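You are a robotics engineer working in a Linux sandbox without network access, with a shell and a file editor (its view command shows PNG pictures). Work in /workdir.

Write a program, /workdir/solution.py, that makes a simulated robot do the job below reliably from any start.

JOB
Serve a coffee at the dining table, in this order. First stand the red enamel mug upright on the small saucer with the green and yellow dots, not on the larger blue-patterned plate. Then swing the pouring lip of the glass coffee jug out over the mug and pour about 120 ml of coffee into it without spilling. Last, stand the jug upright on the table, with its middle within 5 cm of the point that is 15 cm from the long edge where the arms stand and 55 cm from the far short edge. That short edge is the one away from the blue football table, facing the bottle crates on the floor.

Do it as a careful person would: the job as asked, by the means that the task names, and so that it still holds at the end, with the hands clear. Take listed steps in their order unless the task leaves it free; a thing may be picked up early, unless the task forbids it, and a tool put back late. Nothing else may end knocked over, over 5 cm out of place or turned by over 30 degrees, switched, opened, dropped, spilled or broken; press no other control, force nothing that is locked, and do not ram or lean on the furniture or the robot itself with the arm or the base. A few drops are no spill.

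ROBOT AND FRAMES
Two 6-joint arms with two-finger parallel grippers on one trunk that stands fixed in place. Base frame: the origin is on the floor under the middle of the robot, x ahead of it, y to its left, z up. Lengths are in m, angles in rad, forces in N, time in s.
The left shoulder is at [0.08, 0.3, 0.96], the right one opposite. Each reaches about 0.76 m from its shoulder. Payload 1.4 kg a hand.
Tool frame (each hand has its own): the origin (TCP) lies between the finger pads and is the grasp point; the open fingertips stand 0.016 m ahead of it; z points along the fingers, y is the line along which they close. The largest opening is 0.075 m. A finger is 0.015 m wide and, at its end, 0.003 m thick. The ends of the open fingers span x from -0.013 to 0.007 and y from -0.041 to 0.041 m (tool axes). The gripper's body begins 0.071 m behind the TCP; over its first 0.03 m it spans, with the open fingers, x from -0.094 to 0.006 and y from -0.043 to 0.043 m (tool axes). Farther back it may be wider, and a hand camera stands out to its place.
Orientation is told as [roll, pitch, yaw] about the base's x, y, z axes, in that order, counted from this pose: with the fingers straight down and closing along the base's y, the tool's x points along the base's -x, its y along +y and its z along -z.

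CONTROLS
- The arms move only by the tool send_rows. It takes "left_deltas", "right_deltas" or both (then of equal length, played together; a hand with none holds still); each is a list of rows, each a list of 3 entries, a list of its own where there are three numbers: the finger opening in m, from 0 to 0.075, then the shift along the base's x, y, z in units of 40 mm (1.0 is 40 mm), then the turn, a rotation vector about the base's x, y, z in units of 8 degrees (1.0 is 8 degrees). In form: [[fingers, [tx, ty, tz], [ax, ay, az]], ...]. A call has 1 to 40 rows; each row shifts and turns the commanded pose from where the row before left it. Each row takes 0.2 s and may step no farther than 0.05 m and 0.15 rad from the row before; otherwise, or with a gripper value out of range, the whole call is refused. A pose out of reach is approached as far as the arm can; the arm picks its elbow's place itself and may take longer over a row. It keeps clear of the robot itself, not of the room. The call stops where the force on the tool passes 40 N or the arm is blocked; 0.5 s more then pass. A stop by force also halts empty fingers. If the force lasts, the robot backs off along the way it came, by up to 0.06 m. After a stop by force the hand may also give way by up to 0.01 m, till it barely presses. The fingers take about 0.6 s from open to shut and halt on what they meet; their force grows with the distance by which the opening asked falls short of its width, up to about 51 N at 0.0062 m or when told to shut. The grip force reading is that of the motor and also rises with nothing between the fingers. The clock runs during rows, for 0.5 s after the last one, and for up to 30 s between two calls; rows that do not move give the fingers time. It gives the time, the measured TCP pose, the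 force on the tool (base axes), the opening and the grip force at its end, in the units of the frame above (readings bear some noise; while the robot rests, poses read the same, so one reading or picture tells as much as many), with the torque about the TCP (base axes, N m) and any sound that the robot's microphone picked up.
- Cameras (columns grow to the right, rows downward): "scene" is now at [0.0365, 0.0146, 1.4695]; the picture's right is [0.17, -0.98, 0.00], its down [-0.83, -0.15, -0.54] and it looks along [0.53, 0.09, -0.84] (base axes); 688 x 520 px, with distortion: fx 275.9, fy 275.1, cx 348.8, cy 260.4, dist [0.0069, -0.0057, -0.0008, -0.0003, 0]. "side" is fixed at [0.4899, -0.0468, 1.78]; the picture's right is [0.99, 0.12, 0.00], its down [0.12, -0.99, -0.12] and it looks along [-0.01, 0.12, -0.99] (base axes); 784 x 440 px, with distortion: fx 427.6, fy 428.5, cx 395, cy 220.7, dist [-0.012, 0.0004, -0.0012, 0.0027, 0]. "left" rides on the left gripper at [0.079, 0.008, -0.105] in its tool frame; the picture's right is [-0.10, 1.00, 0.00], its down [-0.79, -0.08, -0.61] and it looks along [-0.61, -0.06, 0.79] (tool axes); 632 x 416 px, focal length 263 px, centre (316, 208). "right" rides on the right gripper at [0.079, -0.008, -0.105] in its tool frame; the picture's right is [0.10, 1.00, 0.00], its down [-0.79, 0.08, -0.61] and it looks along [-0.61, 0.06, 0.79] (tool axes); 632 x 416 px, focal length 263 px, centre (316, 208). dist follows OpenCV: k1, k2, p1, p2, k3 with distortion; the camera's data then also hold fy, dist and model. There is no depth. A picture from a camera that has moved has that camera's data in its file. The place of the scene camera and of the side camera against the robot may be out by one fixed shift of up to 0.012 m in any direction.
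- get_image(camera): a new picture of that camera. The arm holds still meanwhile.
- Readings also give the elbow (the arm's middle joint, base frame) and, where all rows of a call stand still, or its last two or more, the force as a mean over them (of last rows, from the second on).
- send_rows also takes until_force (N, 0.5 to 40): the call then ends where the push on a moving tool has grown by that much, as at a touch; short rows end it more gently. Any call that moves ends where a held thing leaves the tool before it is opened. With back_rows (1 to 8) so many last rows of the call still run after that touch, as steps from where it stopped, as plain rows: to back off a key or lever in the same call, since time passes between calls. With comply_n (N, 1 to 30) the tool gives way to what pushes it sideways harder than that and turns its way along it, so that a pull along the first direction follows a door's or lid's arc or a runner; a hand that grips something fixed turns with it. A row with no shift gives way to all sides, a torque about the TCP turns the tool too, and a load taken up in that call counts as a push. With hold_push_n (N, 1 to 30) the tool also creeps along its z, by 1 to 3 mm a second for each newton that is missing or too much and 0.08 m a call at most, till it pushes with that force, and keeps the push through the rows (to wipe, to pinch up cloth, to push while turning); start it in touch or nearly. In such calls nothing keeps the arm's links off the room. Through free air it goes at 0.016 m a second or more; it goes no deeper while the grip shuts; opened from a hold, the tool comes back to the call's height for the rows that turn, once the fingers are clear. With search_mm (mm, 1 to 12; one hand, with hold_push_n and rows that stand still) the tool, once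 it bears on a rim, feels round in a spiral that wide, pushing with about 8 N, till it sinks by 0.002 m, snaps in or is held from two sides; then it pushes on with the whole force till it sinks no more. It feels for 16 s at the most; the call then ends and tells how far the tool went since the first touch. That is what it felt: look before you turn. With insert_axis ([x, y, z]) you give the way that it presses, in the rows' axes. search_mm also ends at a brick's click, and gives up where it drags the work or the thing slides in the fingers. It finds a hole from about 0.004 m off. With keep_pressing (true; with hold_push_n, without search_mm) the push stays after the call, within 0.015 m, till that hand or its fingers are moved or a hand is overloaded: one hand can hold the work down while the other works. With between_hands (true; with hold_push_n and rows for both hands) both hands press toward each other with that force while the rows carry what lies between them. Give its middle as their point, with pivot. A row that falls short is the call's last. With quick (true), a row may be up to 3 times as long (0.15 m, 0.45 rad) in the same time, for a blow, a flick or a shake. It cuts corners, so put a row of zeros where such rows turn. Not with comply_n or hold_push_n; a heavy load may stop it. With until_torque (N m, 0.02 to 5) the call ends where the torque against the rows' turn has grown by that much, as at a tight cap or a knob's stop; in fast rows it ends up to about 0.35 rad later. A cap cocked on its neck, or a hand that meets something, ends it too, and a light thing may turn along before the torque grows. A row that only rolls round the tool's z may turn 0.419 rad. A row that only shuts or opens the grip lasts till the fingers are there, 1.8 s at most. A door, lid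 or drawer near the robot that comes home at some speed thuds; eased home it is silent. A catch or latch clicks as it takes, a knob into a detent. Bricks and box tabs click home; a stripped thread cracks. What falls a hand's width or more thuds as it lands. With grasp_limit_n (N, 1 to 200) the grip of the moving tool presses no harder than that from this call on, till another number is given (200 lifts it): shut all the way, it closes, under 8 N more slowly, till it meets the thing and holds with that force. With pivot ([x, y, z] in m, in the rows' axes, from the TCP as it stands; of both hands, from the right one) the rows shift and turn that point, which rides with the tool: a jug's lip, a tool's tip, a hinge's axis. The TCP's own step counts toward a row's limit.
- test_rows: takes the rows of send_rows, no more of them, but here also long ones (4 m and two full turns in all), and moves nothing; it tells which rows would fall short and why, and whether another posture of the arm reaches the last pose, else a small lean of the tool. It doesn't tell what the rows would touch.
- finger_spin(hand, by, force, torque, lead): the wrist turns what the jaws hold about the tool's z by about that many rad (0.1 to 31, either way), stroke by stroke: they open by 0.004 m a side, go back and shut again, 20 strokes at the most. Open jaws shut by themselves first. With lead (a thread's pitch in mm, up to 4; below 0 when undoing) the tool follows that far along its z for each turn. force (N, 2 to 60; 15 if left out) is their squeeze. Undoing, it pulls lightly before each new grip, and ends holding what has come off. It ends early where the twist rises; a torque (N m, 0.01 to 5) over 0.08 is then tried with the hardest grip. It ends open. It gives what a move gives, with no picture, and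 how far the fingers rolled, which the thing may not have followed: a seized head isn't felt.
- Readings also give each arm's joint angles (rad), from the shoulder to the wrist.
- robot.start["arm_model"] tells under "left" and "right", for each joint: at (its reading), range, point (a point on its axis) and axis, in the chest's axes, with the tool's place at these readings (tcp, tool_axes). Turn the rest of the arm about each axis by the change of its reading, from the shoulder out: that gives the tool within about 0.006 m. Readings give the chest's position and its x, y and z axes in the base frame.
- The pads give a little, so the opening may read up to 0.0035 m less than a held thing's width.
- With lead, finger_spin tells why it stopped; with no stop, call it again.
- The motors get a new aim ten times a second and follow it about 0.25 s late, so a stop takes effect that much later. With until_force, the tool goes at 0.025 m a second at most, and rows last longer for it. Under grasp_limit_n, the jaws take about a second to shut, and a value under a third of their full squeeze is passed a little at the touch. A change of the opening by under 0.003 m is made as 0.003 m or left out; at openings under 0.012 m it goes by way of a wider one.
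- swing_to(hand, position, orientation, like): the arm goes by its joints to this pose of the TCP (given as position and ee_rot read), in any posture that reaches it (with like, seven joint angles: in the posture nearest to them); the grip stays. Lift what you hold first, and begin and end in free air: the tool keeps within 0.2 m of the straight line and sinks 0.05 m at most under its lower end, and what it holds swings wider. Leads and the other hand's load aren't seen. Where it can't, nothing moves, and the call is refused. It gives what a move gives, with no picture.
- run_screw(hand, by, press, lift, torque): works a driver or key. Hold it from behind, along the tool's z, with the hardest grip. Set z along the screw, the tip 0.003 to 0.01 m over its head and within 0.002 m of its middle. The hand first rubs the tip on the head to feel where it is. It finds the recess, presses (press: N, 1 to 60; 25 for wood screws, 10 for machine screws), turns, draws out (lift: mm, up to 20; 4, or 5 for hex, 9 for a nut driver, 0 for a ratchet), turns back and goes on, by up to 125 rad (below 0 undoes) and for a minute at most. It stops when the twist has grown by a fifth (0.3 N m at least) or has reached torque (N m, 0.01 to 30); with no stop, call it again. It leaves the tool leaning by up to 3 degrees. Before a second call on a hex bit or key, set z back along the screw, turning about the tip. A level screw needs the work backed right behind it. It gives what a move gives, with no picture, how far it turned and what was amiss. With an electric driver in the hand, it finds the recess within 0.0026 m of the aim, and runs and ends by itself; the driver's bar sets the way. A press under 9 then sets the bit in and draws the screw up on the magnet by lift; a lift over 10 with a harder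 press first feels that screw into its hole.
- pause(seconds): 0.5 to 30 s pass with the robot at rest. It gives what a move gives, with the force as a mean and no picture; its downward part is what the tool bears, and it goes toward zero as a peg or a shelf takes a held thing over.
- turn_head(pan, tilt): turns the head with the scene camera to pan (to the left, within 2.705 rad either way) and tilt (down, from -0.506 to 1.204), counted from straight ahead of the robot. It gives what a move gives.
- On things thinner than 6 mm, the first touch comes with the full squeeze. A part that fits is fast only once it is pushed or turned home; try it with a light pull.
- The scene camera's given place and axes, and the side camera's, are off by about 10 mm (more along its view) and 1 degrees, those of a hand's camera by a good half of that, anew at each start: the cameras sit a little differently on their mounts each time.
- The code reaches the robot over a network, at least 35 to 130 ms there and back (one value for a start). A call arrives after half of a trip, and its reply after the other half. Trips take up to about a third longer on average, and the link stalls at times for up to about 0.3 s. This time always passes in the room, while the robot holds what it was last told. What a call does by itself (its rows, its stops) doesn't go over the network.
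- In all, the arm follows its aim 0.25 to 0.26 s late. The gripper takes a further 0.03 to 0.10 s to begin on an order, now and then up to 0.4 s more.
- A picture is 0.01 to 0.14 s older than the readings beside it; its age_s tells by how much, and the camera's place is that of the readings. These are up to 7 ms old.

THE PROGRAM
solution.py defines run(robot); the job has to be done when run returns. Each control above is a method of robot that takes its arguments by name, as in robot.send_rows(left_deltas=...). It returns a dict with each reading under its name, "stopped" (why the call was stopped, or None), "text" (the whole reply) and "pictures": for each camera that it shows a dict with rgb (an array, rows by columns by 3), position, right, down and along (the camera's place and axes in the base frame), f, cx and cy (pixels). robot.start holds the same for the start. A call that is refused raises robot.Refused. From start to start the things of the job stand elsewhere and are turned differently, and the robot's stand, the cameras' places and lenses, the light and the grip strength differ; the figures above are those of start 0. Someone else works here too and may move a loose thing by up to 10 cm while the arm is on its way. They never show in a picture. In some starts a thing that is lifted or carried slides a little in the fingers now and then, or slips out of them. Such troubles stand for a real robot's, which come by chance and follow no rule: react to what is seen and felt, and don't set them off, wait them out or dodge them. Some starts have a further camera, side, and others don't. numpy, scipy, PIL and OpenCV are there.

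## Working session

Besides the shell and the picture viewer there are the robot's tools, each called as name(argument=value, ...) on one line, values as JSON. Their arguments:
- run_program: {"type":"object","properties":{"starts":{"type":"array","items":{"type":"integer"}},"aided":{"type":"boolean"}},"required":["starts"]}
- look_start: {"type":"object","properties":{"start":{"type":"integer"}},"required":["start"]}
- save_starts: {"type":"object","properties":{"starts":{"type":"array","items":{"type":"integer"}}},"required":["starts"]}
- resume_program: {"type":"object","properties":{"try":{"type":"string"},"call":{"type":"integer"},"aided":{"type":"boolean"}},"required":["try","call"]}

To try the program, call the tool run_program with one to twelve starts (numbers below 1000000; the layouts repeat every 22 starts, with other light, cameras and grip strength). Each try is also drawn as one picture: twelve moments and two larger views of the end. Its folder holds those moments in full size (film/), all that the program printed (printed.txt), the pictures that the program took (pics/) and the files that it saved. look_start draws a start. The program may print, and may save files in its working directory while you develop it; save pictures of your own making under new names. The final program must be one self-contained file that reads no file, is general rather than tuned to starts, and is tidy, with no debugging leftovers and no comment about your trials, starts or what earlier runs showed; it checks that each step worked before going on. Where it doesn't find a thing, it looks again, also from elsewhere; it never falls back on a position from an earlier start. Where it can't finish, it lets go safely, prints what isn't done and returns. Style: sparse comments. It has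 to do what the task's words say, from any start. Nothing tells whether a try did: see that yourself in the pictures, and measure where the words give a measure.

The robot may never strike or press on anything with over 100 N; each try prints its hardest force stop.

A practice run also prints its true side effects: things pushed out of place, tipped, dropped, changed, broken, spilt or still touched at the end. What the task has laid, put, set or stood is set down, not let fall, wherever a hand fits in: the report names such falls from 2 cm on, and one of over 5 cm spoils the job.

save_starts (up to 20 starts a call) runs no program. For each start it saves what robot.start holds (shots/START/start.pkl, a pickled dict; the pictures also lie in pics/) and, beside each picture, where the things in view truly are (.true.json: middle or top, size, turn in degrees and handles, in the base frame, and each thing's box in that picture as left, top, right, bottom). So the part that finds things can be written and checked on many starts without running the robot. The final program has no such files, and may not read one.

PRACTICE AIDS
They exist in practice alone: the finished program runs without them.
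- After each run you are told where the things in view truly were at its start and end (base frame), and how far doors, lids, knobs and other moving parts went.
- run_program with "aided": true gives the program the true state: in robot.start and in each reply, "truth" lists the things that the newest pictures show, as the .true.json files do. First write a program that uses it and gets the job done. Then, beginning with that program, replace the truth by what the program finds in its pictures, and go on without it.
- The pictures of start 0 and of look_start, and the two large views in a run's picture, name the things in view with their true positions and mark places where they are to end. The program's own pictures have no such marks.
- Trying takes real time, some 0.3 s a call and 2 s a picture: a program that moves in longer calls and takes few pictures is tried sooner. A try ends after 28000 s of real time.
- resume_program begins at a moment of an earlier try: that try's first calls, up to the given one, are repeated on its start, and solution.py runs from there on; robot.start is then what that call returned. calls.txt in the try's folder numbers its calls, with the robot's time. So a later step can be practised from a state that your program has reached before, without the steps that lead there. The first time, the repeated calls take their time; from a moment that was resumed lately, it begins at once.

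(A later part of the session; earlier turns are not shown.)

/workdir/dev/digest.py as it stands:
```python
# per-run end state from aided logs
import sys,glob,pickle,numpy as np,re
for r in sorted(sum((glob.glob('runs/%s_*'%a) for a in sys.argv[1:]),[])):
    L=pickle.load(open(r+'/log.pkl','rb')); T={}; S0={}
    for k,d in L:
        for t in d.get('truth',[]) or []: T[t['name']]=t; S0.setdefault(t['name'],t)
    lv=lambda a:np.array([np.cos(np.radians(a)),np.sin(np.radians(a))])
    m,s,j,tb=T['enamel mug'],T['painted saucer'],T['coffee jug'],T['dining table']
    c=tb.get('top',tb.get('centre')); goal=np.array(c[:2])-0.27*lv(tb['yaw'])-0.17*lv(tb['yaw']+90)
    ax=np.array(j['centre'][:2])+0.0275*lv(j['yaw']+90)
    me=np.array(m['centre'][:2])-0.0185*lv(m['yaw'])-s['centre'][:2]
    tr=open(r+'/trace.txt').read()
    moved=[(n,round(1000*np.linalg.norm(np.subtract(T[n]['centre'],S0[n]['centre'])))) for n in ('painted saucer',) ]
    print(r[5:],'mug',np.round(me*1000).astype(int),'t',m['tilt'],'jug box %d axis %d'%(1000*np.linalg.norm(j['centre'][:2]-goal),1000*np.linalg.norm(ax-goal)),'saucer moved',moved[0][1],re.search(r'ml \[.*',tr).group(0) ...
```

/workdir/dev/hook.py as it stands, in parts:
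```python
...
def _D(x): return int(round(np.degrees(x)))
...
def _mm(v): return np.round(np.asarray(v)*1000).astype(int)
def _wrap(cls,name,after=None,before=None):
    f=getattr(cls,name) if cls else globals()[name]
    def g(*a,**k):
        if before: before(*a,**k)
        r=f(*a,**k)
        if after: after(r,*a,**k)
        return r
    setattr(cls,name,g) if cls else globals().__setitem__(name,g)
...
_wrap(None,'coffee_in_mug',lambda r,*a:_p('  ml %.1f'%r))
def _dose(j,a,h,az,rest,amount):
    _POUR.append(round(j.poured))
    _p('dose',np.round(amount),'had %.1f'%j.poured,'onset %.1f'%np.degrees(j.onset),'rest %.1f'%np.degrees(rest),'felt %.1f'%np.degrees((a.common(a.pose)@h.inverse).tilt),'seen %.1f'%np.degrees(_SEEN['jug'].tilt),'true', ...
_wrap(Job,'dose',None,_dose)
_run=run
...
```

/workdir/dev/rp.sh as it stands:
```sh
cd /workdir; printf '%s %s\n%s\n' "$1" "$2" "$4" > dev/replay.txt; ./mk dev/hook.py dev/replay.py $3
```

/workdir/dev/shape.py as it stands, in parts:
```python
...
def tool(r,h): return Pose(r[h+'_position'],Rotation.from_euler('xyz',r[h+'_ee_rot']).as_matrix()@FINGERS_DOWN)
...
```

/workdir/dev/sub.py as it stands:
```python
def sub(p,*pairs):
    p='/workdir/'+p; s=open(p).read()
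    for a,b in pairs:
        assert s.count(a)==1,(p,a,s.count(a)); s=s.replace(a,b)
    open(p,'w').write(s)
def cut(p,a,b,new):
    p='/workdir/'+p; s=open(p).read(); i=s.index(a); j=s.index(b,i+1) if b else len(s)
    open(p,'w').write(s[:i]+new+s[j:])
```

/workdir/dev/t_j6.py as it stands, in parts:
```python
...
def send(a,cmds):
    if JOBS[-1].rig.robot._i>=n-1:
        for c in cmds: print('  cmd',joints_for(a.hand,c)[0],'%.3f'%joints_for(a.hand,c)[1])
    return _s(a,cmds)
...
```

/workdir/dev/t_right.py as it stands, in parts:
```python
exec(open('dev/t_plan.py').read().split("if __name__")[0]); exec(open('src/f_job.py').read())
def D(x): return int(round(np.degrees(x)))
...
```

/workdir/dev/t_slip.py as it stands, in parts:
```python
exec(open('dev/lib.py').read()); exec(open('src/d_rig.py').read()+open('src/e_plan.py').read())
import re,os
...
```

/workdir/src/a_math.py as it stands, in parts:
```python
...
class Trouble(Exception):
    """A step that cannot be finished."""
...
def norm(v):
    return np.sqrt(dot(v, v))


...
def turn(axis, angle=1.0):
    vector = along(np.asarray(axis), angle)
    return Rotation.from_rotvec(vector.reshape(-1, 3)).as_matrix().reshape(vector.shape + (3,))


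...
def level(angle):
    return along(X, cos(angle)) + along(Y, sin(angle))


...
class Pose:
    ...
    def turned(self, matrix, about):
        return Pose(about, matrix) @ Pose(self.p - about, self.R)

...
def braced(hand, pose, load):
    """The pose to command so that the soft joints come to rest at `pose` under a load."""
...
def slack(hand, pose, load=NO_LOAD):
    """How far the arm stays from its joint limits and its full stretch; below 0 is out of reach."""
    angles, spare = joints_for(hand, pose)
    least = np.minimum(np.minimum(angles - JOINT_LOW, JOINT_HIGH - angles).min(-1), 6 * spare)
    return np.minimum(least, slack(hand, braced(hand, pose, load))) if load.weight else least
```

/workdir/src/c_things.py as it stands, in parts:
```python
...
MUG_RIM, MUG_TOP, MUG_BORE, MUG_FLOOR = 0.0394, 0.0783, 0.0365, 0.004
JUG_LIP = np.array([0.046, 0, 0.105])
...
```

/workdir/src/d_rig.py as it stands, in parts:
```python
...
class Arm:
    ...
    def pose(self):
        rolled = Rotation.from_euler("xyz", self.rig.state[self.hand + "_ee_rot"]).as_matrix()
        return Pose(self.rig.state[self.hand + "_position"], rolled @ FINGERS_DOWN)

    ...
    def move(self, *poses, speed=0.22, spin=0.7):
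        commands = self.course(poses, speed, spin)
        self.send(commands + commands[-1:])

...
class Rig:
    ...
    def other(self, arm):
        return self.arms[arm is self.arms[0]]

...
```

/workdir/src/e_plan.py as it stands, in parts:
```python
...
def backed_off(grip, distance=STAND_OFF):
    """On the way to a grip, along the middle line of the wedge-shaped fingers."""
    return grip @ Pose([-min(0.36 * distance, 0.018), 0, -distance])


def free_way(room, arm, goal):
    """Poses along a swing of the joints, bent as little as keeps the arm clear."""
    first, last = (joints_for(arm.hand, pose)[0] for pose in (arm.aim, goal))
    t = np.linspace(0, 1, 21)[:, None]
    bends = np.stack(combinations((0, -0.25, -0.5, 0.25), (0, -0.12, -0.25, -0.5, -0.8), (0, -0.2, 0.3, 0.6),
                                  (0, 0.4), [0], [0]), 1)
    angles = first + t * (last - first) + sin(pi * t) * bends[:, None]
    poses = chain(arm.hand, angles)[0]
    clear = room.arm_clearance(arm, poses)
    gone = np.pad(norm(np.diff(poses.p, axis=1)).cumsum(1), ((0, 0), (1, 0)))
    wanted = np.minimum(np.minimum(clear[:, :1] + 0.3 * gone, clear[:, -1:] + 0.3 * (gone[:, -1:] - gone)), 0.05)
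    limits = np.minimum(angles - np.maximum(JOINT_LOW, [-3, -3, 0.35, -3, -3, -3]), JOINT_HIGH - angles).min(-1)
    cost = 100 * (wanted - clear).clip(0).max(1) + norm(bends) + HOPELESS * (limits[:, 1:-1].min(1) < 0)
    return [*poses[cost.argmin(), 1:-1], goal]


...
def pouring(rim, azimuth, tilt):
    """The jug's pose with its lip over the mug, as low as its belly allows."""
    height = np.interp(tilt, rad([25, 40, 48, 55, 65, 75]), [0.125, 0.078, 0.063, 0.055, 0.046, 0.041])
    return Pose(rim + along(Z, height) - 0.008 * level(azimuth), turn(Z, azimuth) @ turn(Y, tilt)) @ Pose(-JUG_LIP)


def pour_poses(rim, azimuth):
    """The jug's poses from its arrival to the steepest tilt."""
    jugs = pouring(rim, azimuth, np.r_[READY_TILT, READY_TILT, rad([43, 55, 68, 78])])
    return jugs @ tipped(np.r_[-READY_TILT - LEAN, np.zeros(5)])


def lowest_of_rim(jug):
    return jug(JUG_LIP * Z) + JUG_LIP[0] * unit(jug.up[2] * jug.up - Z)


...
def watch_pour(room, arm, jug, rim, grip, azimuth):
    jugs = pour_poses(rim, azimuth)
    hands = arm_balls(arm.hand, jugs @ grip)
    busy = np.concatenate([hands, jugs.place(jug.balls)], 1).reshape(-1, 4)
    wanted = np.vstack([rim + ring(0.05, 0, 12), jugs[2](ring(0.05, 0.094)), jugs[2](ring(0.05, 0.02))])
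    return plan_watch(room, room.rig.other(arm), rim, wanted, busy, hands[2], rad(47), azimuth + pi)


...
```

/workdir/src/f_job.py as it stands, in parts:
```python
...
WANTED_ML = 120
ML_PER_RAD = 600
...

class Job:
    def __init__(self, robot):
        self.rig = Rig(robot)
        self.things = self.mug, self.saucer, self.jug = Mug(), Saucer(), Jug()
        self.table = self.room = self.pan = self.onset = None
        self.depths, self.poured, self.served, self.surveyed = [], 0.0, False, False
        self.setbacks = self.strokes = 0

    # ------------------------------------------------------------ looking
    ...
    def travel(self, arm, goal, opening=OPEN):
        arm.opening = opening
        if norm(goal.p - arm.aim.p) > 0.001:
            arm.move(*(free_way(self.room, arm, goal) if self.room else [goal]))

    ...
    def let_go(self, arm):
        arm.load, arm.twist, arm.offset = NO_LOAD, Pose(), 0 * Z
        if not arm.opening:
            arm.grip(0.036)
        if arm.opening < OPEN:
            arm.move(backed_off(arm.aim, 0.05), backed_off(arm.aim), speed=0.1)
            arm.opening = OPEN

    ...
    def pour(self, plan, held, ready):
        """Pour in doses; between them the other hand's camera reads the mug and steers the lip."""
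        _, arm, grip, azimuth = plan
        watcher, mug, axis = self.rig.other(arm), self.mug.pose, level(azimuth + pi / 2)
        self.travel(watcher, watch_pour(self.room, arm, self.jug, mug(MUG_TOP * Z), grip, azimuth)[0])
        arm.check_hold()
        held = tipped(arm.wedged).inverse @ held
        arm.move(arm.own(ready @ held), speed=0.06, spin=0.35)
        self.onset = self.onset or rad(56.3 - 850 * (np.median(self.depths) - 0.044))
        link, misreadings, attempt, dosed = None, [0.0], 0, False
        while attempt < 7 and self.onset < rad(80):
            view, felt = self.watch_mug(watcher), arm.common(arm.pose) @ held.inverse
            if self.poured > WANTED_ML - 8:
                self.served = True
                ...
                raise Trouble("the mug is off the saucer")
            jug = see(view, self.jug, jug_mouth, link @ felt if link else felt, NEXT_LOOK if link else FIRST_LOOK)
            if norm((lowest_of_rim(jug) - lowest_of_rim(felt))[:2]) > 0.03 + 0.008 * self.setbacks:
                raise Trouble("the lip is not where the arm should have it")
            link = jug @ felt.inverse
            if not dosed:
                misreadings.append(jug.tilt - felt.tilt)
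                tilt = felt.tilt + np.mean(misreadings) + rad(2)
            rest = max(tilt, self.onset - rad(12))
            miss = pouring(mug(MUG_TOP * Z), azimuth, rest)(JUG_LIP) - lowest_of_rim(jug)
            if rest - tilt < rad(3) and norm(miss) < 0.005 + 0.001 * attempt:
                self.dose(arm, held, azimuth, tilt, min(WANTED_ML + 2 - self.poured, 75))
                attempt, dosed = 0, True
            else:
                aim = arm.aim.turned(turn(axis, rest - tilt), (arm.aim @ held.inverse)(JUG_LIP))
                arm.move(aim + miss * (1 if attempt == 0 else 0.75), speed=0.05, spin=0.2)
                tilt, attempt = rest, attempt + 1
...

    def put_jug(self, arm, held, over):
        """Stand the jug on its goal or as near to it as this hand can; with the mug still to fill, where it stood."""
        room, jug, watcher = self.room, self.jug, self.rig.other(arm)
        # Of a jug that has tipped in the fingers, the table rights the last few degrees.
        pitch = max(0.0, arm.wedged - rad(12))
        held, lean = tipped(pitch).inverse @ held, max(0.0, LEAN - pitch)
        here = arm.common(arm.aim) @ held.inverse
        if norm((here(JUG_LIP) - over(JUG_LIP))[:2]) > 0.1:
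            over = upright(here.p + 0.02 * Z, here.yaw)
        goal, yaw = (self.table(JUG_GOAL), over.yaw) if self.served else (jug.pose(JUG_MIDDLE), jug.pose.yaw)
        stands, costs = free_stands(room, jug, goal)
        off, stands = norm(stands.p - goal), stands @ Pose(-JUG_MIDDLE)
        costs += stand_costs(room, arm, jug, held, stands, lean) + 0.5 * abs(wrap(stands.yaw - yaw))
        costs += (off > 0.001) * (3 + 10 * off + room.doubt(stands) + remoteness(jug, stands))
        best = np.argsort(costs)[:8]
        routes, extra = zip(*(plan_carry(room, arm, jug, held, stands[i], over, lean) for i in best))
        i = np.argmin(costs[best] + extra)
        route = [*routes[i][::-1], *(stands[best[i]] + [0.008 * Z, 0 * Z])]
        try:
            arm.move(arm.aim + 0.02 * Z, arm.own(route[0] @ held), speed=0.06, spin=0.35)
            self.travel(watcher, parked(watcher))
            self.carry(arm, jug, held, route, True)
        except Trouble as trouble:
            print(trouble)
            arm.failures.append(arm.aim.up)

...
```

```bash
cd /workdir && python - <<'EOF'
exec(open('dev/sub.py').read())
sub('src/e_plan.py',
('''def free_way(room, arm, goal):''','''def relief(arm, poses, pivot, axes):
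    """The least turn about a pivot, round one of these axes, that keeps all the poses off the arm's limits."""
    twists = np.multiply.outer(rad(np.arange(-15, 16)), axes).reshape(-1, 3)
    reach = slack(arm.hand, poses.turned(turn(twists)[:, None], pivot), arm.load).min(1)
    return twists[np.argmax(reach.clip(max=0.06) - 0.05 * norm(twists))]


def free_way(room, arm, goal):'''),
('''def pour_poses(rim, azimuth):''','''def tipping(tool, held, azimuth, now, tilts):
    """Tool poses that tip the jug about its lip, which sinks as the belly rises."""
    lip = (tool @ held.inverse)(JUG_LIP)
    drop = pouring(lip, azimuth, tilts)(JUG_LIP) - pouring(lip, azimuth, now)(JUG_LIP)
    return tool.turned(turn(level(azimuth + pi / 2), tilts - now), lip) + drop


def pour_poses(rim, azimuth):'''))
sub('src/f_job.py',
('''            arm.move(backed_off(arm.aim, 0.05), backed_off(arm.aim), speed=0.1)
''','''            way = backed_off(arm.aim, 0.05), backed_off(arm.aim)
            arm.move(*(pose.turned(turn(relief(arm, pose, pose.p, [X, Y, Z])), pose.p) for pose in way), speed=0.1)
'''),
('''        watcher, mug, axis = self.rig.other(arm), self.mug.pose, level(azimuth + pi / 2)
        self.travel(watcher, watch_pour(self.room, arm, self.jug, mug(MUG_TOP * Z), grip, azimuth)[0])
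''','''        watcher, mug, rim = self.rig.other(arm), self.mug.pose, self.mug.pose(MUG_TOP * Z)
        self.travel(watcher, watch_pour(self.room, arm, self.jug, rim, grip, azimuth)[0])
'''))
cut('src/f_job.py','''            rest = max(tilt, self.onset - rad(12))''','''    def put_jug''','''            rest, extra = max(tilt, self.onset - rad(12)), min(WANTED_ML - self.poured, 75) / ML_PER_RAD
            miss = pouring(rim, azimuth, tilt)(JUG_LIP) - lowest_of_rim(jug)
            dose = tipping(arm.aim, held, azimuth, tilt, dose_tilts(tilt, self.onset, extra))
            if rest - tilt < rad(3) and norm(miss) < 0.005 + 0.001 * attempt and slack(arm.hand, dose, arm.load).min() > 0:
                self.dose(arm, dose)
                self.onset, attempt, dosed = self.onset + extra, 0, True
            else:
                aim = arm.aim + miss * (1 if attempt == 0 else 0.75)
                dose = tipping(aim, held, azimuth, tilt, dose_tilts(rest, self.onset, extra))
                lip = (aim @ held.inverse)(JUG_LIP)
                swing = relief(arm, dose, lip, [Z])
                arm.move(dose[-1].turned(turn(swing), lip), speed=0.05, spin=0.2)
                tilt, azimuth, attempt = rest, azimuth + swing[2], attempt + 1
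        raise Trouble("the lip does not come over the mug" if attempt else "no more coffee comes")

    def dose(self, arm, poses):
        try:
            arm.send(braced(arm.hand, poses, arm.load))
        except Trouble:
            arm.move(poses[-1])
            raise

''')
sub('src/f_job.py',('''class Job:''','''def dose_tilts(rest, onset, extra):
    """A short, full stream, since a trickle would run down the glass; then time for the waves to die down."""
    start = onset + rad(7)
    return np.r_[np.linspace(rest, start, 4)[1:3], np.linspace(start + extra, start, 1 + int(extra / 0.0267))[::-1],
                 np.linspace(start + extra, rest, 4)[1:], [rest] * 7]


class Job:'''))
sub('dev/hook.py',('''def _dose(j,a,h,az,rest,amount):''','''def _dose(j,a,poses):
    f=_sys._getframe(2).f_locals; h,az,rest,amount=f['held'],f['azimuth'],f['tilt'],f['extra']*ML_PER_RAD'''),
("""'gap',_mm(norm(a.pose.p-a.command.p)))
_wrap(Job,'dose'""","""'gap',_mm(norm(a.pose.p-a.command.p)),'az',_D(az),'slack %.2f'%slack(a.hand,poses,a.load).min())
_wrap(Job,'dose'"""))
EOF
cat dev/replay.py | head -40; sed -n '/def pour(self/,/def put_jug/p' src/f_job.py
```

```text
class Replay:
    def __init__(s,robot,run,n):
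        s._r=robot; s._log=_pk.load(open('/workdir/'+run+'/log.pkl','rb')); s._n=n; s._i=0; s.start=s._log[0][1]; s.Refused=robot.Refused
    def __getattr__(s,name):
        def g(**k):
            s._i+=1
            if s._i>s._n: return getattr(s._r,name)(**k)
            kind,d=s._log[s._i]
            assert kind==('pic' if name=='get_image' else name),(s._i,kind,name)
            if name=='send_rows':
                for key in k:
                    a,b=[np.array([[r[0],*r[1],*r[2]] for r in x[key]]) for x in (k,d['args'])]
                    if a.shape!=b.shape or abs(a-b).max()>0.02: _bi.print('replay differs at',s._i)
            return {x:y for x,y in d.items() if x!='args'}
        return g
_ARGS=open('/workdir/dev/replay.txt').read().split('\n')
_run2=run
def run(robot):
    r,n=_ARGS[0].split(); _run2(Replay(robot,r,int(n)))
    def pour(self, plan, held, ready):
        """Pour in doses; between them the other hand's camera reads the mug and steers the lip."""
        _, arm, grip, azimuth = plan
        watcher, mug, rim = self.rig.other(arm), self.mug.pose, self.mug.pose(MUG_TOP * Z)
        self.travel(watcher, watch_pour(self.room, arm, self.jug, rim, grip, azimuth)[0])
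        arm.check_hold()
        held = tipped(arm.wedged).inverse @ held
        arm.move(arm.own(ready @ held), speed=0.06, spin=0.35)
        self.onset = self.onset or rad(56.3 - 850 * (np.median(self.depths) - 0.044))
        link, misreadings, attempt, dosed = None, [0.0], 0, False
        while attempt < 7 and self.onset < rad(80):
            view, felt = self.watch_mug(watcher), arm.common(arm.pose) @ held.inverse
            if self.poured > WANTED_ML - 8:
                self.served = True
                return
            arm.check_hold()
            if not link and apart(mug, see(view, self.saucer, self.saucer.body, mug + -SEAT, NEXT_LOOK)) > 0.03:
                raise Trouble("the mug is off the saucer")
            jug = see(view, self.jug, jug_mouth, link @ felt if link else felt, NEXT_LOOK if link else FIRST_LOOK)
            if norm((lowest_of_rim(jug) - lowest_of_rim(felt))[:2]) > 0.03 + 0.008 * self.setbacks:
                raise Trouble("the lip is not where the arm should have it")
            link = jug @ felt.inverse
            if not dosed:
                misreadings.append(jug.tilt - felt.tilt)
                tilt = felt.tilt + np.mean(misreadings) + rad(2)
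            rest, extra = max(tilt, self.onset - rad(12)), min(WANTED_ML - self.poured, 75) / ML_PER_RAD
            miss = pouring(rim, azimuth, tilt)(JUG_LIP) - lowest_of_rim(jug)
            dose = tipping(arm.aim, held, azimuth, tilt, dose_tilts(tilt, self.onset, extra))
            if rest - tilt < rad(3) and norm(miss) < 0.005 + 0.001 * attempt and slack(arm.hand, dose, arm.load).min() > 0:
                self.dose(arm, dose)
                self.onset, attempt, dosed = self.onset + extra, 0, True
            else:
                aim = arm.aim + miss * (1 if attempt == 0 else 0.75)
                dose = tipping(aim, held, azimuth, tilt, dose_tilts(rest, self.onset, extra))
                lip = (aim @ held.inverse)(JUG_LIP)
                swing = relief(arm, dose, lip, [Z])
                arm.move(dose[-1].turned(turn(swing), lip), speed=0.05, spin=0.2)
                tilt, azimuth, attempt = rest, azimuth + swing[2], attempt + 1
        raise Trouble("the lip does not come over the mug" if attempt else "no more coffee comes")

    def dose(self, arm, poses):
        try:
            arm.send(braced(arm.hand, poses, arm.load))
        except Trouble:
            arm.move(poses[-1])
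            raise

    def put_jug(self, arm, held, over):
```

```bash
cd /workdir && python - <<'EOF'
exec(open('dev/sub.py').read())
sub('src/f_job.py',('''arm.load).min() > 0:''','''arm.load).min() > -0.03:'''))
EOF
sh dev/rp.sh runs/065_start67 74
```

```text
(no output)
```

resume_program(try="runs/065_start67", call=74, aided=true)

```text
start 67: the program ran to its end; ended at 248 s after 42 calls; force stops 0; side effects: none; picture: runs/066_start67/film.png
truly, at the start (base frame, m): enamel mug middle [0.534, 0.272, 0.799], turned 64.0 degrees; painted saucer middle [0.551, 0.085, 0.772], turned -96.0 degrees; coffee jug middle [0.558, -0.121, 0.812], turned -1.0 degrees; dining table top [0.9, -0.05, 0.76], turned 0.0 degrees; four-six domino middle [0.623, -0.425, 0.765], turned 146.0 degrees; blank-one domino middle [0.628, -0.506, 0.765], turned -111.0 degrees; six-six domino middle [0.702, -0.414, 0.765], turned -169.0 degrees; one-three domino middle [0.71, -0.498, 0.765], turned 95.0 degrees; green chilli sauce bottle middle [0.781, 0.28, 0.837], turned -90.0 degrees; one-two domino middle [0.636, -0.586, 0.765], turned 72.0 degrees; blank-two domino middle [0.785, -0.418, 0.765], turned 143.0 degrees; blue-rimmed glass middle [0.725, 0.57, 0.818], turned 10.0 degrees; two-five domino middle [0.713, -0.583, 0.765], turned 116.0 degrees
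truly, at the end (base frame, m): enamel mug middle [0.564, 0.083, 0.807], turned 10.0 degrees; painted saucer middle [0.551, 0.085, 0.772], turned -96.0 degrees; coffee jug middle [0.599, -0.222, 0.812], turned -70.0 degrees; dining table top [0.9, -0.05, 0.76], turned 0.0 degrees
replay differs at 39
[116] END cpu 36 ml [0, 80] 114
```

```bash
cd /workdir && grep -v "  see" runs/066_start67/trace.txt | cut -c1-210 | sed -n 14,60p; python dev/digest.py 066 2>&1 | tail -1; ./mk dev/hook.py
```

```text
[61 104s] survey mug(0.546 0.094 0.768 y12 t0) saucer(0.534 0.096 0.760 y0 t0) jug(0.593 -0.038 0.760 y126 t0) goal [ 0.61  -0.205] depth 43.3
[61 104s] plan right cost 4.1 az 63 dip 0
[73 124s] took jug right w 0.0152 off [ 5  2 -1] [-1. -0. -1.] offset [15 -7 10]
[74 131s] carried right w 0.015 err [ 1 -1 13] [ 1. -1.  0.] gap 46 F [-2.3, -5.1, -4.1]
[77 159s]   ml 0.0
[77 159s]   lip q0.44 [ 16  12 113] tilt 28.9 guess 24.6 true [ 27   3 106] tilt 30
[79 164s]   ml 0.0
[79 164s]   lip q0.40 [  1 -18  69] tilt 44.9 guess 45.1 true [  7 -19  66] tilt 47
[81 166s]   ml 0.0
[81 166s]   lip q0.47 [-3 -8 76] tilt 44.0 guess 44.4 true [ 2 -9 73] tilt 46
[83 168s]   ml 0.0
[83 168s]   lip q0.48 [-2 -9 75] tilt 43.9 guess 44.0 true [ 2 -9 73] tilt 46
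[83 168s] dose 75.0 had 0.0 onset 57.3 rest 45.5 felt 40.5 seen 43.9 true 46 w 0.015 gap 31 az 58 slack 0.11
[85 174s]   ml 81.2
[85 174s]   lip q0.46 [-4 -4 65] tilt 44.5 guess 44.2 true [ 1 -4 63] tilt 46
[87 177s]   ml 80.4
[87 177s]   lip q0.47 [-7 -9 60] tilt 52.1 guess 51.3 true [-4 -8 58] tilt 53
[87 177s] dose 40.0 had 80.4 onset 64.5 rest 52.5 felt 47.5 seen 52.1 true 53 w 0.015 gap 38 az 58 slack 0.09
[89 183s]   ml 113.8
[94 205s] carried right w 0.0359 err [ 1 -1 -8] [-1.  1. -0.] gap 8 F [6.6, 2.8, -6.0]
[96 212s] survey mug(0.546 0.094 0.768 y9 t0) saucer(0.533 0.095 0.760 y0 t0) jug(0.710 -0.193 0.760 y27 t0) goal [ 0.61  -0.205] depth 29.6
[96 212s] shift jug right cost 1.9 dip 41 head 28 -> (0.622 -0.198 0.760 y27 t0) True
[111 234s] took jug right w 0.0067 off [ 6 -3  2] [-0.  1. -0.] offset [ 14 -13  11]
[114 243s] carried right w 0.0357 err [ 2  3 -4] [-0.  0. -0.] gap 6 F [4.6, 1.0, -0.8]
[116 247s] survey mug(0.546 0.094 0.768 y9 t0) saucer(0.533 0.095 0.760 y0 t0) jug(0.615 -0.200 0.760 y21 t0) goal [ 0.61  -0.205] depth 31.2
[116 247s] >>> END cpu 36 ml [0, 80] 114
066_start67 mug [-5 -5] t 0 jug box 31 axis 9 saucer moved 0 ml [0, 80] 114
```

run_program(starts=[76,77,78,79,80,81,82,83,84,85,86,87], aided=true)

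```text
start 76: the program ran to its end; ended at 256 s after 125 calls; force stops 0; side effects: none; picture: runs/067_start76/film.png
truly, at the start (base frame, m): enamel mug middle [0.643, 0.286, 0.799], turned -29.0 degrees; painted saucer middle [0.544, 0.082, 0.772], turned 98.0 degrees; coffee jug middle [0.593, -0.212, 0.812], turned 74.0 degrees; four-six domino middle [0.623, -0.525, 0.765], turned 146.0 degrees; blue-rimmed glass middle [0.725, 0.47, 0.818], turned 10.0 degrees; six-six domino middle [0.702, -0.514, 0.765], turned -169.0 degrees; blank-one domino middle [0.628, -0.606, 0.765], turned -111.0 degrees; one-three domino middle [0.71, -0.598, 0.765], turned 95.0 degrees
truly, at the end (base frame, m): enamel mug middle [0.557, 0.071, 0.807], turned -14.0 degrees; painted saucer middle [0.544, 0.082, 0.772], turned 98.0 degrees; coffee jug middle [0.623, -0.336, 0.812], turned -2.0 degrees; dining table top [0.9, -0.15, 0.76], turned 0.0 degrees
[83] the load has slipped in the right hand
[125] END cpu 37 ml [0, 68] 125

start 77: the program ran to its end; ended at 205 s after 105 calls; force stops 0; side effects: none; picture: runs/067_start77/film.png
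truly, at the start (base frame, m): enamel mug middle [0.478, 0.275, 0.799], turned -18.0 degrees; painted saucer middle [0.426, 0.092, 0.772], turned -125.0 degrees; coffee jug middle [0.622, -0.169, 0.812], turned 140.0 degrees; dining table top [0.742, 0.177, 0.76], turned 45.0 degrees; green chilli sauce bottle middle [0.558, 0.361, 0.837], turned -45.0 degrees; citronella candle middle [0.424, 0.495, 0.802], turned 45.0 degrees; blue-rimmed glass middle [0.18, 0.491, 0.818], turned 55.0 degrees; palm basket middle [0.721, 0.199, 0.796], turned 45.0 degrees; tostada middle [0.721, 0.198, 0.783], turned -135.0 degrees; tostada middle [0.72, 0.198, 0.779], turned 45.0 degrees; tostada middle [0.721, 0.199, 0.775], turned 81.0 degrees; tostada middle [0.72, 0.199, 0.771], turned -99.0 degrees; four-six domino middle [0.812, -0.284, 0.765], turned -169.0 degrees; painted plate middle [0.622, 0.651, 0.772], turned 120.0 degrees; blue-rimmed glass middle [0.428, 0.739, 0.818], turned -136.0 degrees
truly, at the end (base frame, m): enamel mug middle [0.438, 0.093, 0.807], turned 28.0 degrees; painted saucer middle [0.426, 0.092, 0.772], turned -125.0 degrees; coffee jug middle [0.671, -0.143, 0.812], turned -21.0 degrees; dining table top [0.742, 0.177, 0.76], turned 45.0 degrees; blue-rimmed glass middle [0.18, 0.491, 0.818], turned 55.0 degrees; citronella candle middle [0.424, 0.495, 0.802], turned 45.0 degrees; blue-rimmed glass middle [0.428, 0.739, 0.818], turned -136.0 degrees; green chilli sauce bottle middle [0.558, 0.361, 0.837], turned -45.0 degrees
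[15] the mug has been moved
[105] END cpu 36 ml [0, 66] 119

start 78: the program ran to its end; ended at 231 s after 119 calls; force stops 0; side effects: none; picture: runs/067_start78/film.png
truly, at the start (base frame, m): enamel mug middle [0.588, 0.334, 0.799], turned -110.0 degrees; painted saucer middle [0.555, 0.06, 0.772], turned -23.0 degrees; coffee jug middle [0.689, -0.202, 0.812], turned -91.0 degrees; dining table top [0.85, -0.15, 0.76], turned 0.0 degrees; four-six domino middle [0.573, -0.525, 0.765], turned 146.0 degrees; six-six domino middle [0.652, -0.514, 0.765], turned -169.0 degrees; blue-rimmed glass middle [0.675, 0.47, 0.818], turned 10.0 degrees; blank-one domino middle [0.578, -0.606, 0.765], turned -111.0 degrees; one-three domino middle [0.66, -0.598, 0.765], turned 95.0 degrees; blank-two domino middle [0.735, -0.518, 0.765], turned 143.0 degrees; one-two domino middle [0.586, -0.686, 0.765], turned 72.0 degrees
truly, at the end (base frame, m): enamel mug middle [0.536, 0.054, 0.807], turned -175.0 degrees; painted saucer middle [0.555, 0.06, 0.772], turned -23.0 degrees; coffee jug middle [0.578, -0.328, 0.812], turned 14.0 degrees; dining table top [0.85, -0.15, 0.76], turned 0.0 degrees; four-six domino middle [0.573, -0.525, 0.765], turned 146.0 degrees; blank-one domino middle [0.578, -0.606, 0.765], turned -111.0 degrees
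[119] END cpu 37 ml [0, 76] 119

start 79: the program ran to its end; ended at 206 s after 108 calls; force stops 0; side effects: none; picture: runs/067_start79/film.png
truly, at the start (base frame, m): enamel mug middle [0.509, 0.337, 0.799], turned 127.0 degrees; painted saucer middle [0.53, -0.01, 0.772], turned -85.0 degrees; coffee jug middle [0.525, -0.331, 0.812], turned 30.0 degrees; dining table top [0.85, -0.2, 0.76], turned 0.0 degrees; four-six domino middle [0.573, -0.575, 0.765], turned 146.0 degrees; blue-rimmed glass middle [0.675, 0.42, 0.818], turned 10.0 degrees; six-six domino middle [0.652, -0.564, 0.765], turned -169.0 degrees; blank-one domino middle [0.578, -0.656, 0.765], turned -111.0 degrees
truly, at the end (base frame, m): enamel mug middle [0.513, -0.008, 0.807], turned 154.0 degrees; painted saucer middle [0.53, -0.01, 0.772], turned -85.0 degrees; coffee jug middle [0.582, -0.375, 0.812], turned 10.0 degrees; dining table top [0.85, -0.2, 0.76], turned 0.0 degrees; four-six domino middle [0.573, -0.575, 0.765], turned 146.0 degrees
[19] the mug is not where it was expected
[108] END cpu 36 ml [0, 61] 122

start 80: the program ran to its end; ended at 218 s after 117 calls; force stops 0; side effects: none; picture: runs/067_start80/film.png
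truly, at the start (base frame, m): enamel mug middle [0.662, 0.3, 0.799], turned -28.0 degrees; painted saucer middle [0.54, 0.077, 0.772], turned -91.0 degrees; coffee jug middle [0.672, -0.138, 0.812], turned -86.0 degrees; dining table top [0.9, 0.05, 0.76], turned 0.0 degrees; four-six domino middle [0.623, -0.325, 0.765], turned 146.0 degrees; blank-one domino middle [0.628, -0.406, 0.765], turned -111.0 degrees; one-two domino middle [0.636, -0.486, 0.765], turned 72.0 degrees; six-six domino middle [0.702, -0.314, 0.765], turned -169.0 degrees; one-three domino middle [0.71, -0.398, 0.765], turned 95.0 degrees; two-six domino middle [0.625, -0.568, 0.765], turned 58.0 degrees; two-five domino middle [0.713, -0.483, 0.765], turned 116.0 degrees; blank-two domino middle [0.785, -0.318, 0.765], turned 143.0 degrees; three-four domino middle [0.786, -0.4, 0.765], turned 100.0 degrees; two-two domino middle [0.716, -0.577, 0.765], turned -17.0 degrees; blank-three domino middle [0.785, -0.477, 0.765], turned 155.0 degrees
truly, at the end (base frame, m): enamel mug middle [0.547, 0.061, 0.807], turned -42.0 degrees; painted saucer middle [0.539, 0.075, 0.772], turned -91.0 degrees; coffee jug middle [0.641, -0.13, 0.812], turned 28.0 degrees; dining table top [0.9, 0.05, 0.76], turned 0.0 degrees
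[28] the left arm stopped: stopped in row 20 (left hand): the held thing left the tool; the commanded pose is now the measured one
[117] END cpu 37 ml [0, 73] 122

start 81: the program ran to its end; ended at 248 s after 129 calls; force stops 0; side effects: none; picture: runs/067_start81/film.png
truly, at the start (base frame, m): enamel mug middle [0.561, 0.198, 0.799], turned 27.0 degrees; painted saucer middle [0.552, 0.021, 0.772], turned -105.0 degrees; coffee jug middle [0.617, -0.304, 0.812], turned -105.0 degrees; four-six domino middle [0.623, -0.525, 0.765], turned 146.0 degrees; blue-rimmed glass middle [0.725, 0.47, 0.818], turned 10.0 degrees; six-six domino middle [0.702, -0.514, 0.765], turned -169.0 degrees; blank-one domino middle [0.628, -0.606, 0.765], turned -111.0 degrees; green chilli sauce bottle middle [0.784, 0.18, 0.837], turned -90.0 degrees; one-three domino middle [0.71, -0.598, 0.765], turned 95.0 degrees
truly, at the end (base frame, m): enamel mug middle [0.564, 0.022, 0.807], turned 16.0 degrees; painted saucer middle [0.552, 0.021, 0.772], turned -105.0 degrees; coffee jug middle [0.612, -0.333, 0.812], turned 17.0 degrees
[84] the lip is not where the arm should have it
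[129] END cpu 40 ml [0, 42] 120

start 82: the program ran to its end; ended at 200 s after 100 calls; force stops 0; side effects: none; picture: runs/067_start82/film.png
truly, at the start (base frame, m): enamel mug middle [0.551, 0.201, 0.799], turned 127.0 degrees; painted saucer middle [0.559, -0.03, 0.772], turned 180.0 degrees; coffee jug middle [0.592, -0.32, 0.812], turned -178.0 degrees; dining table top [0.9, -0.15, 0.76], turned 0.0 degrees; four-six domino middle [0.623, -0.525, 0.765], turned 146.0 degrees; blue-rimmed glass middle [0.725, 0.47, 0.818], turned 10.0 degrees; six-six domino middle [0.702, -0.514, 0.765], turned -169.0 degrees; blank-one domino middle [0.628, -0.606, 0.765], turned -111.0 degrees; one-three domino middle [0.71, -0.598, 0.765], turned 95.0 degrees
truly, at the end (base frame, m): enamel mug middle [0.532, -0.032, 0.807], turned 176.0 degrees; painted saucer middle [0.559, -0.03, 0.772], turned 180.0 degrees; coffee jug middle [0.604, -0.325, 0.812], turned -80.0 degrees; dining table top [0.9, -0.15, 0.76], turned 0.0 degrees
[100] END cpu 33 ml [0, 72] 120

start 83: the program ran to its end; ended at 203 s after 105 calls; force stops 0; side effects: none; picture: runs/067_start83/film.png
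truly, at the start (base frame, m): enamel mug middle [0.6, 0.158, 0.799], turned -132.0 degrees; painted saucer middle [0.527, -0.032, 0.772], turned -119.0 degrees; coffee jug middle [0.501, -0.272, 0.812], turned 103.0 degrees; dining table top [0.85, -0.2, 0.76], turned 0.0 degrees; blue-rimmed glass middle [0.675, 0.42, 0.818], turned 10.0 degrees; four-six domino middle [0.573, -0.575, 0.765], turned 146.0 degrees; six-six domino middle [0.652, -0.564, 0.765], turned -169.0 degrees; green chilli sauce bottle middle [0.747, 0.13, 0.837], turned -90.0 degrees; palm basket middle [0.747, -0.1, 0.796], turned 0.0 degrees; tostada middle [0.747, -0.1, 0.783], turned 180.0 degrees; tostada middle [0.747, -0.1, 0.771], turned -144.0 degrees; blank-one domino middle [0.578, -0.656, 0.765], turned -111.0 degrees; blank-two domino middle [0.735, -0.568, 0.765], turned 143.0 degrees
truly, at the end (base frame, m): enamel mug middle [0.511, -0.042, 0.807], turned -170.0 degrees; painted saucer middle [0.527, -0.032, 0.772], turned -119.0 degrees; coffee jug middle [0.586, -0.379, 0.812], turned 10.0 degrees; dining table top [0.85, -0.2, 0.76], turned 0.0 degrees; four-six domino middle [0.573, -0.575, 0.765], turned 146.0 degrees
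[15] the mug has been moved
[105] END cpu 36 ml [0, 75] 115

start 84: the program ran to its end; ended at 199 s after 100 calls; force stops 0; side effects: none; picture: runs/067_start84/film.png
truly, at the start (base frame, m): enamel mug middle [0.639, 0.245, 0.799], turned -7.0 degrees; painted saucer middle [0.532, -0.026, 0.772], turned -122.0 degrees; coffee jug middle [0.517, -0.297, 0.812], turned -99.0 degrees; four-six domino middle [0.573, -0.525, 0.765], turned 146.0 degrees; blue-rimmed glass middle [0.675, 0.47, 0.818], turned 10.0 degrees; six-six domino middle [0.652, -0.514, 0.765], turned -169.0 degrees; blank-one domino middle [0.578, -0.606, 0.765], turned -111.0 degrees; one-three domino middle [0.66, -0.598, 0.765], turned 95.0 degrees; green chilli sauce bottle middle [0.791, 0.18, 0.837], turned -90.0 degrees; blank-two domino middle [0.735, -0.518, 0.765], turned 143.0 degrees; one-two domino middle [0.586, -0.686, 0.765], turned 72.0 degrees
truly, at the end (base frame, m): enamel mug middle [0.543, -0.031, 0.807], turned -7.0 degrees; painted saucer middle [0.532, -0.026, 0.772], turned -122.0 degrees; coffee jug middle [0.591, -0.34, 0.812], turned 20.0 degrees; dining table top [0.85, -0.15, 0.76], turned 0.0 degrees; four-six domino middle [0.573, -0.525, 0.765], turned 146.0 degrees; blank-one domino middle [0.578, -0.606, 0.765], turned -111.0 degrees
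[15] the mug has been moved
[100] END cpu 35 ml [0, 58] 117

start 85: the program ran to its end; ended at 153 s after 75 calls; force stops 0; side effects: none; picture: runs/067_start85/film.png
truly, at the start (base frame, m): enamel mug middle [0.585, 0.147, 0.799], turned -97.0 degrees; painted saucer middle [0.459, -0.161, 0.772], turned -123.0 degrees; coffee jug middle [0.57, -0.466, 0.812], turned -3.0 degrees; dining table top [0.8, -0.35, 0.76], turned 0.0 degrees; blue-rimmed glass middle [0.625, 0.27, 0.818], turned 10.0 degrees; palm basket middle [0.8, -0.195, 0.796], turned 0.0 degrees; tostada middle [0.8, -0.195, 0.783], turned -180.0 degrees; tostada middle [0.8, -0.195, 0.779], turned 0.0 degrees; tostada middle [0.8, -0.195, 0.775], turned 36.0 degrees; tostada middle [0.8, -0.195, 0.771], turned -144.0 degrees; tostada middle [0.8, -0.195, 0.767], turned 144.0 degrees
truly, at the end (base frame, m): enamel mug middle [0.439, -0.169, 0.807], turned -176.0 degrees; painted saucer middle [0.459, -0.161, 0.772], turned -123.0 degrees; coffee jug middle [0.524, -0.538, 0.812], turned -12.0 degrees; dining table top [0.8, -0.35, 0.76], turned 0.0 degrees; four-six domino middle [0.523, -0.725, 0.765], turned 146.0 degrees
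[75] END cpu 25 ml [0, 80] 130

start 86: the program ran to its end; ended at 362 s after 192 calls; force stops 0; side effects: none; picture: runs/067_start86/film.png
truly, at the start (base frame, m): enamel mug middle [0.522, -0.006, 0.799], turned -1.0 degrees; painted saucer middle [0.486, -0.161, 0.772], turned 69.0 degrees; coffee jug middle [0.467, -0.447, 0.812], turned 173.0 degrees; dining table top [0.8, -0.2, 0.76], turned 0.0 degrees; blue-rimmed glass middle [0.625, 0.42, 0.818], turned 10.0 degrees; four-six domino middle [0.523, -0.575, 0.765], turned 146.0 degrees; six-six domino middle [0.602, -0.564, 0.765], turned -169.0 degrees; blank-one domino middle [0.528, -0.656, 0.765], turned -111.0 degrees; blank-two domino middle [0.685, -0.568, 0.765], turned 143.0 degrees; citronella candle middle [0.8, 0.25, 0.802], turned 0.0 degrees; palm basket middle [0.8, -0.239, 0.796], turned 0.0 degrees; tostada middle [0.8, -0.239, 0.783], turned -180.0 degrees; tostada middle [0.8, -0.239, 0.779], turned 0.0 degrees; tostada middle [0.8, -0.239, 0.771], turned -144.0 degrees; one-three domino middle [0.61, -0.648, 0.765], turned 95.0 degrees
truly, at the end (base frame, m): enamel mug middle [0.493, -0.165, 0.807], turned -17.0 degrees; painted saucer middle [0.486, -0.161, 0.772], turned 69.0 degrees; coffee jug middle [0.544, -0.538, 0.817], turned -82.0 degrees; dining table top [0.8, -0.2, 0.76], turned 0.0 degrees; four-six domino middle [0.523, -0.577, 0.765], turned 141.0 degrees; six-six domino middle [0.605, -0.566, 0.765], turned -167.0 degrees; blank-one domino middle [0.528, -0.656, 0.765], turned -111.0 degrees; one-three domino middle [0.61, -0.648, 0.765], turned 95.0 degrees; blank-two domino middle [0.685, -0.568, 0.765], turned 143.0 degrees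; three-four domino middle [0.686, -0.65, 0.765], turned 100.0 degrees; two-five domino middle [0.613, -0.733, 0.765], turned 116.0 degrees; blank-three domino middle [0.685, -0.727, 0.765], turned 155.0 degrees; three-three domino middle [0.764, -0.567, 0.765], turned 149.0 degrees; one-four domino middle [0.765, -0.649, 0.765], turned 102.0 degrees; two-two domino middle [0.616, -0.827, 0.765], turned -17.0 degrees; three-five domino middle [0.683, -0.817, 0.765], turned -127.0 degrees
[36] the left arm fell short with its load
[105] the jug cannot be carried with this grip
[114] the jug is not where it was expected
[122] the jug is not where it was expected
[130] the jug is not where it was expected
[138] the jug is not where it was expected
[146] the jug is not where it was expected
[166] the jug cannot be carried with this grip
[175] the jug is not where it was expected
[183] the jug is not where it was expected
[191] the jug is not where it was expected
[192] Not done: the coffee is not poured
[192] Not done: the jug is not in its place
[192] END cpu 93 ml [] 0

start 87: the program ran to its end; ended at 238 s after 126 calls; force stops 0; side effects: none; picture: runs/067_start87/film.png
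truly, at the start (base frame, m): enamel mug middle [0.607, 0.286, 0.799], turned -71.0 degrees; painted saucer middle [0.546, 0.055, 0.772], turned -82.0 degrees; coffee jug middle [0.594, -0.184, 0.812], turned -28.0 degrees; four-six domino middle [0.623, -0.425, 0.765], turned 146.0 degrees; blank-one domino middle [0.628, -0.506, 0.765], turned -111.0 degrees; six-six domino middle [0.702, -0.414, 0.765], turned -169.0 degrees; one-three domino middle [0.71, -0.498, 0.765], turned 95.0 degrees; one-two domino middle [0.636, -0.586, 0.765], turned 72.0 degrees; green chilli sauce bottle middle [0.808, 0.28, 0.837], turned -90.0 degrees; blank-two domino middle [0.785, -0.418, 0.765], turned 143.0 degrees; blue-rimmed glass middle [0.725, 0.57, 0.818], turned 10.0 degrees; two-five domino middle [0.713, -0.583, 0.765], turned 116.0 degrees; two-six domino middle [0.625, -0.668, 0.765], turned 58.0 degrees
truly, at the end (base frame, m): enamel mug middle [0.557, 0.047, 0.807], turned -16.0 degrees; painted saucer middle [0.546, 0.055, 0.772], turned -82.0 degrees; coffee jug middle [0.628, -0.213, 0.812], turned -67.0 degrees
[126] END cpu 39 ml [0, 94, 110] 115
```

```bash
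cd /workdir && ls && wc -l src/* && ls runs | tail -15 && cat runs/067_start86/printed.txt | head -60
```

```text
dev
kin.py
mk
old
pics
runs
shots
solution.py
src
start0
summ.py
v
  218 src/a_math.py
  228 src/b_view.py
  283 src/c_things.py
  167 src/d_rig.py
  276 src/e_plan.py
  383 src/f_job.py
 1555 total
065_start74
065_start75
066_start67
067_start76
067_start77
067_start78
067_start79
067_start80
067_start81
067_start82
067_start83
067_start84
067_start85
067_start86
067_start87
[36] the left arm fell short with its load
[105] the jug cannot be carried with this grip
[114] the jug is not where it was expected
[122] the jug is not where it was expected
[130] the jug is not where it was expected
[138] the jug is not where it was expected
[146] the jug is not where it was expected
[166] the jug cannot be carried with this grip
[175] the jug is not where it was expected
[183] the jug is not where it was expected
[191] the jug is not where it was expected
[192] Not done: the coffee is not poured
[192] Not done: the jug is not in its place
[192] END cpu 93 ml [] 0
```

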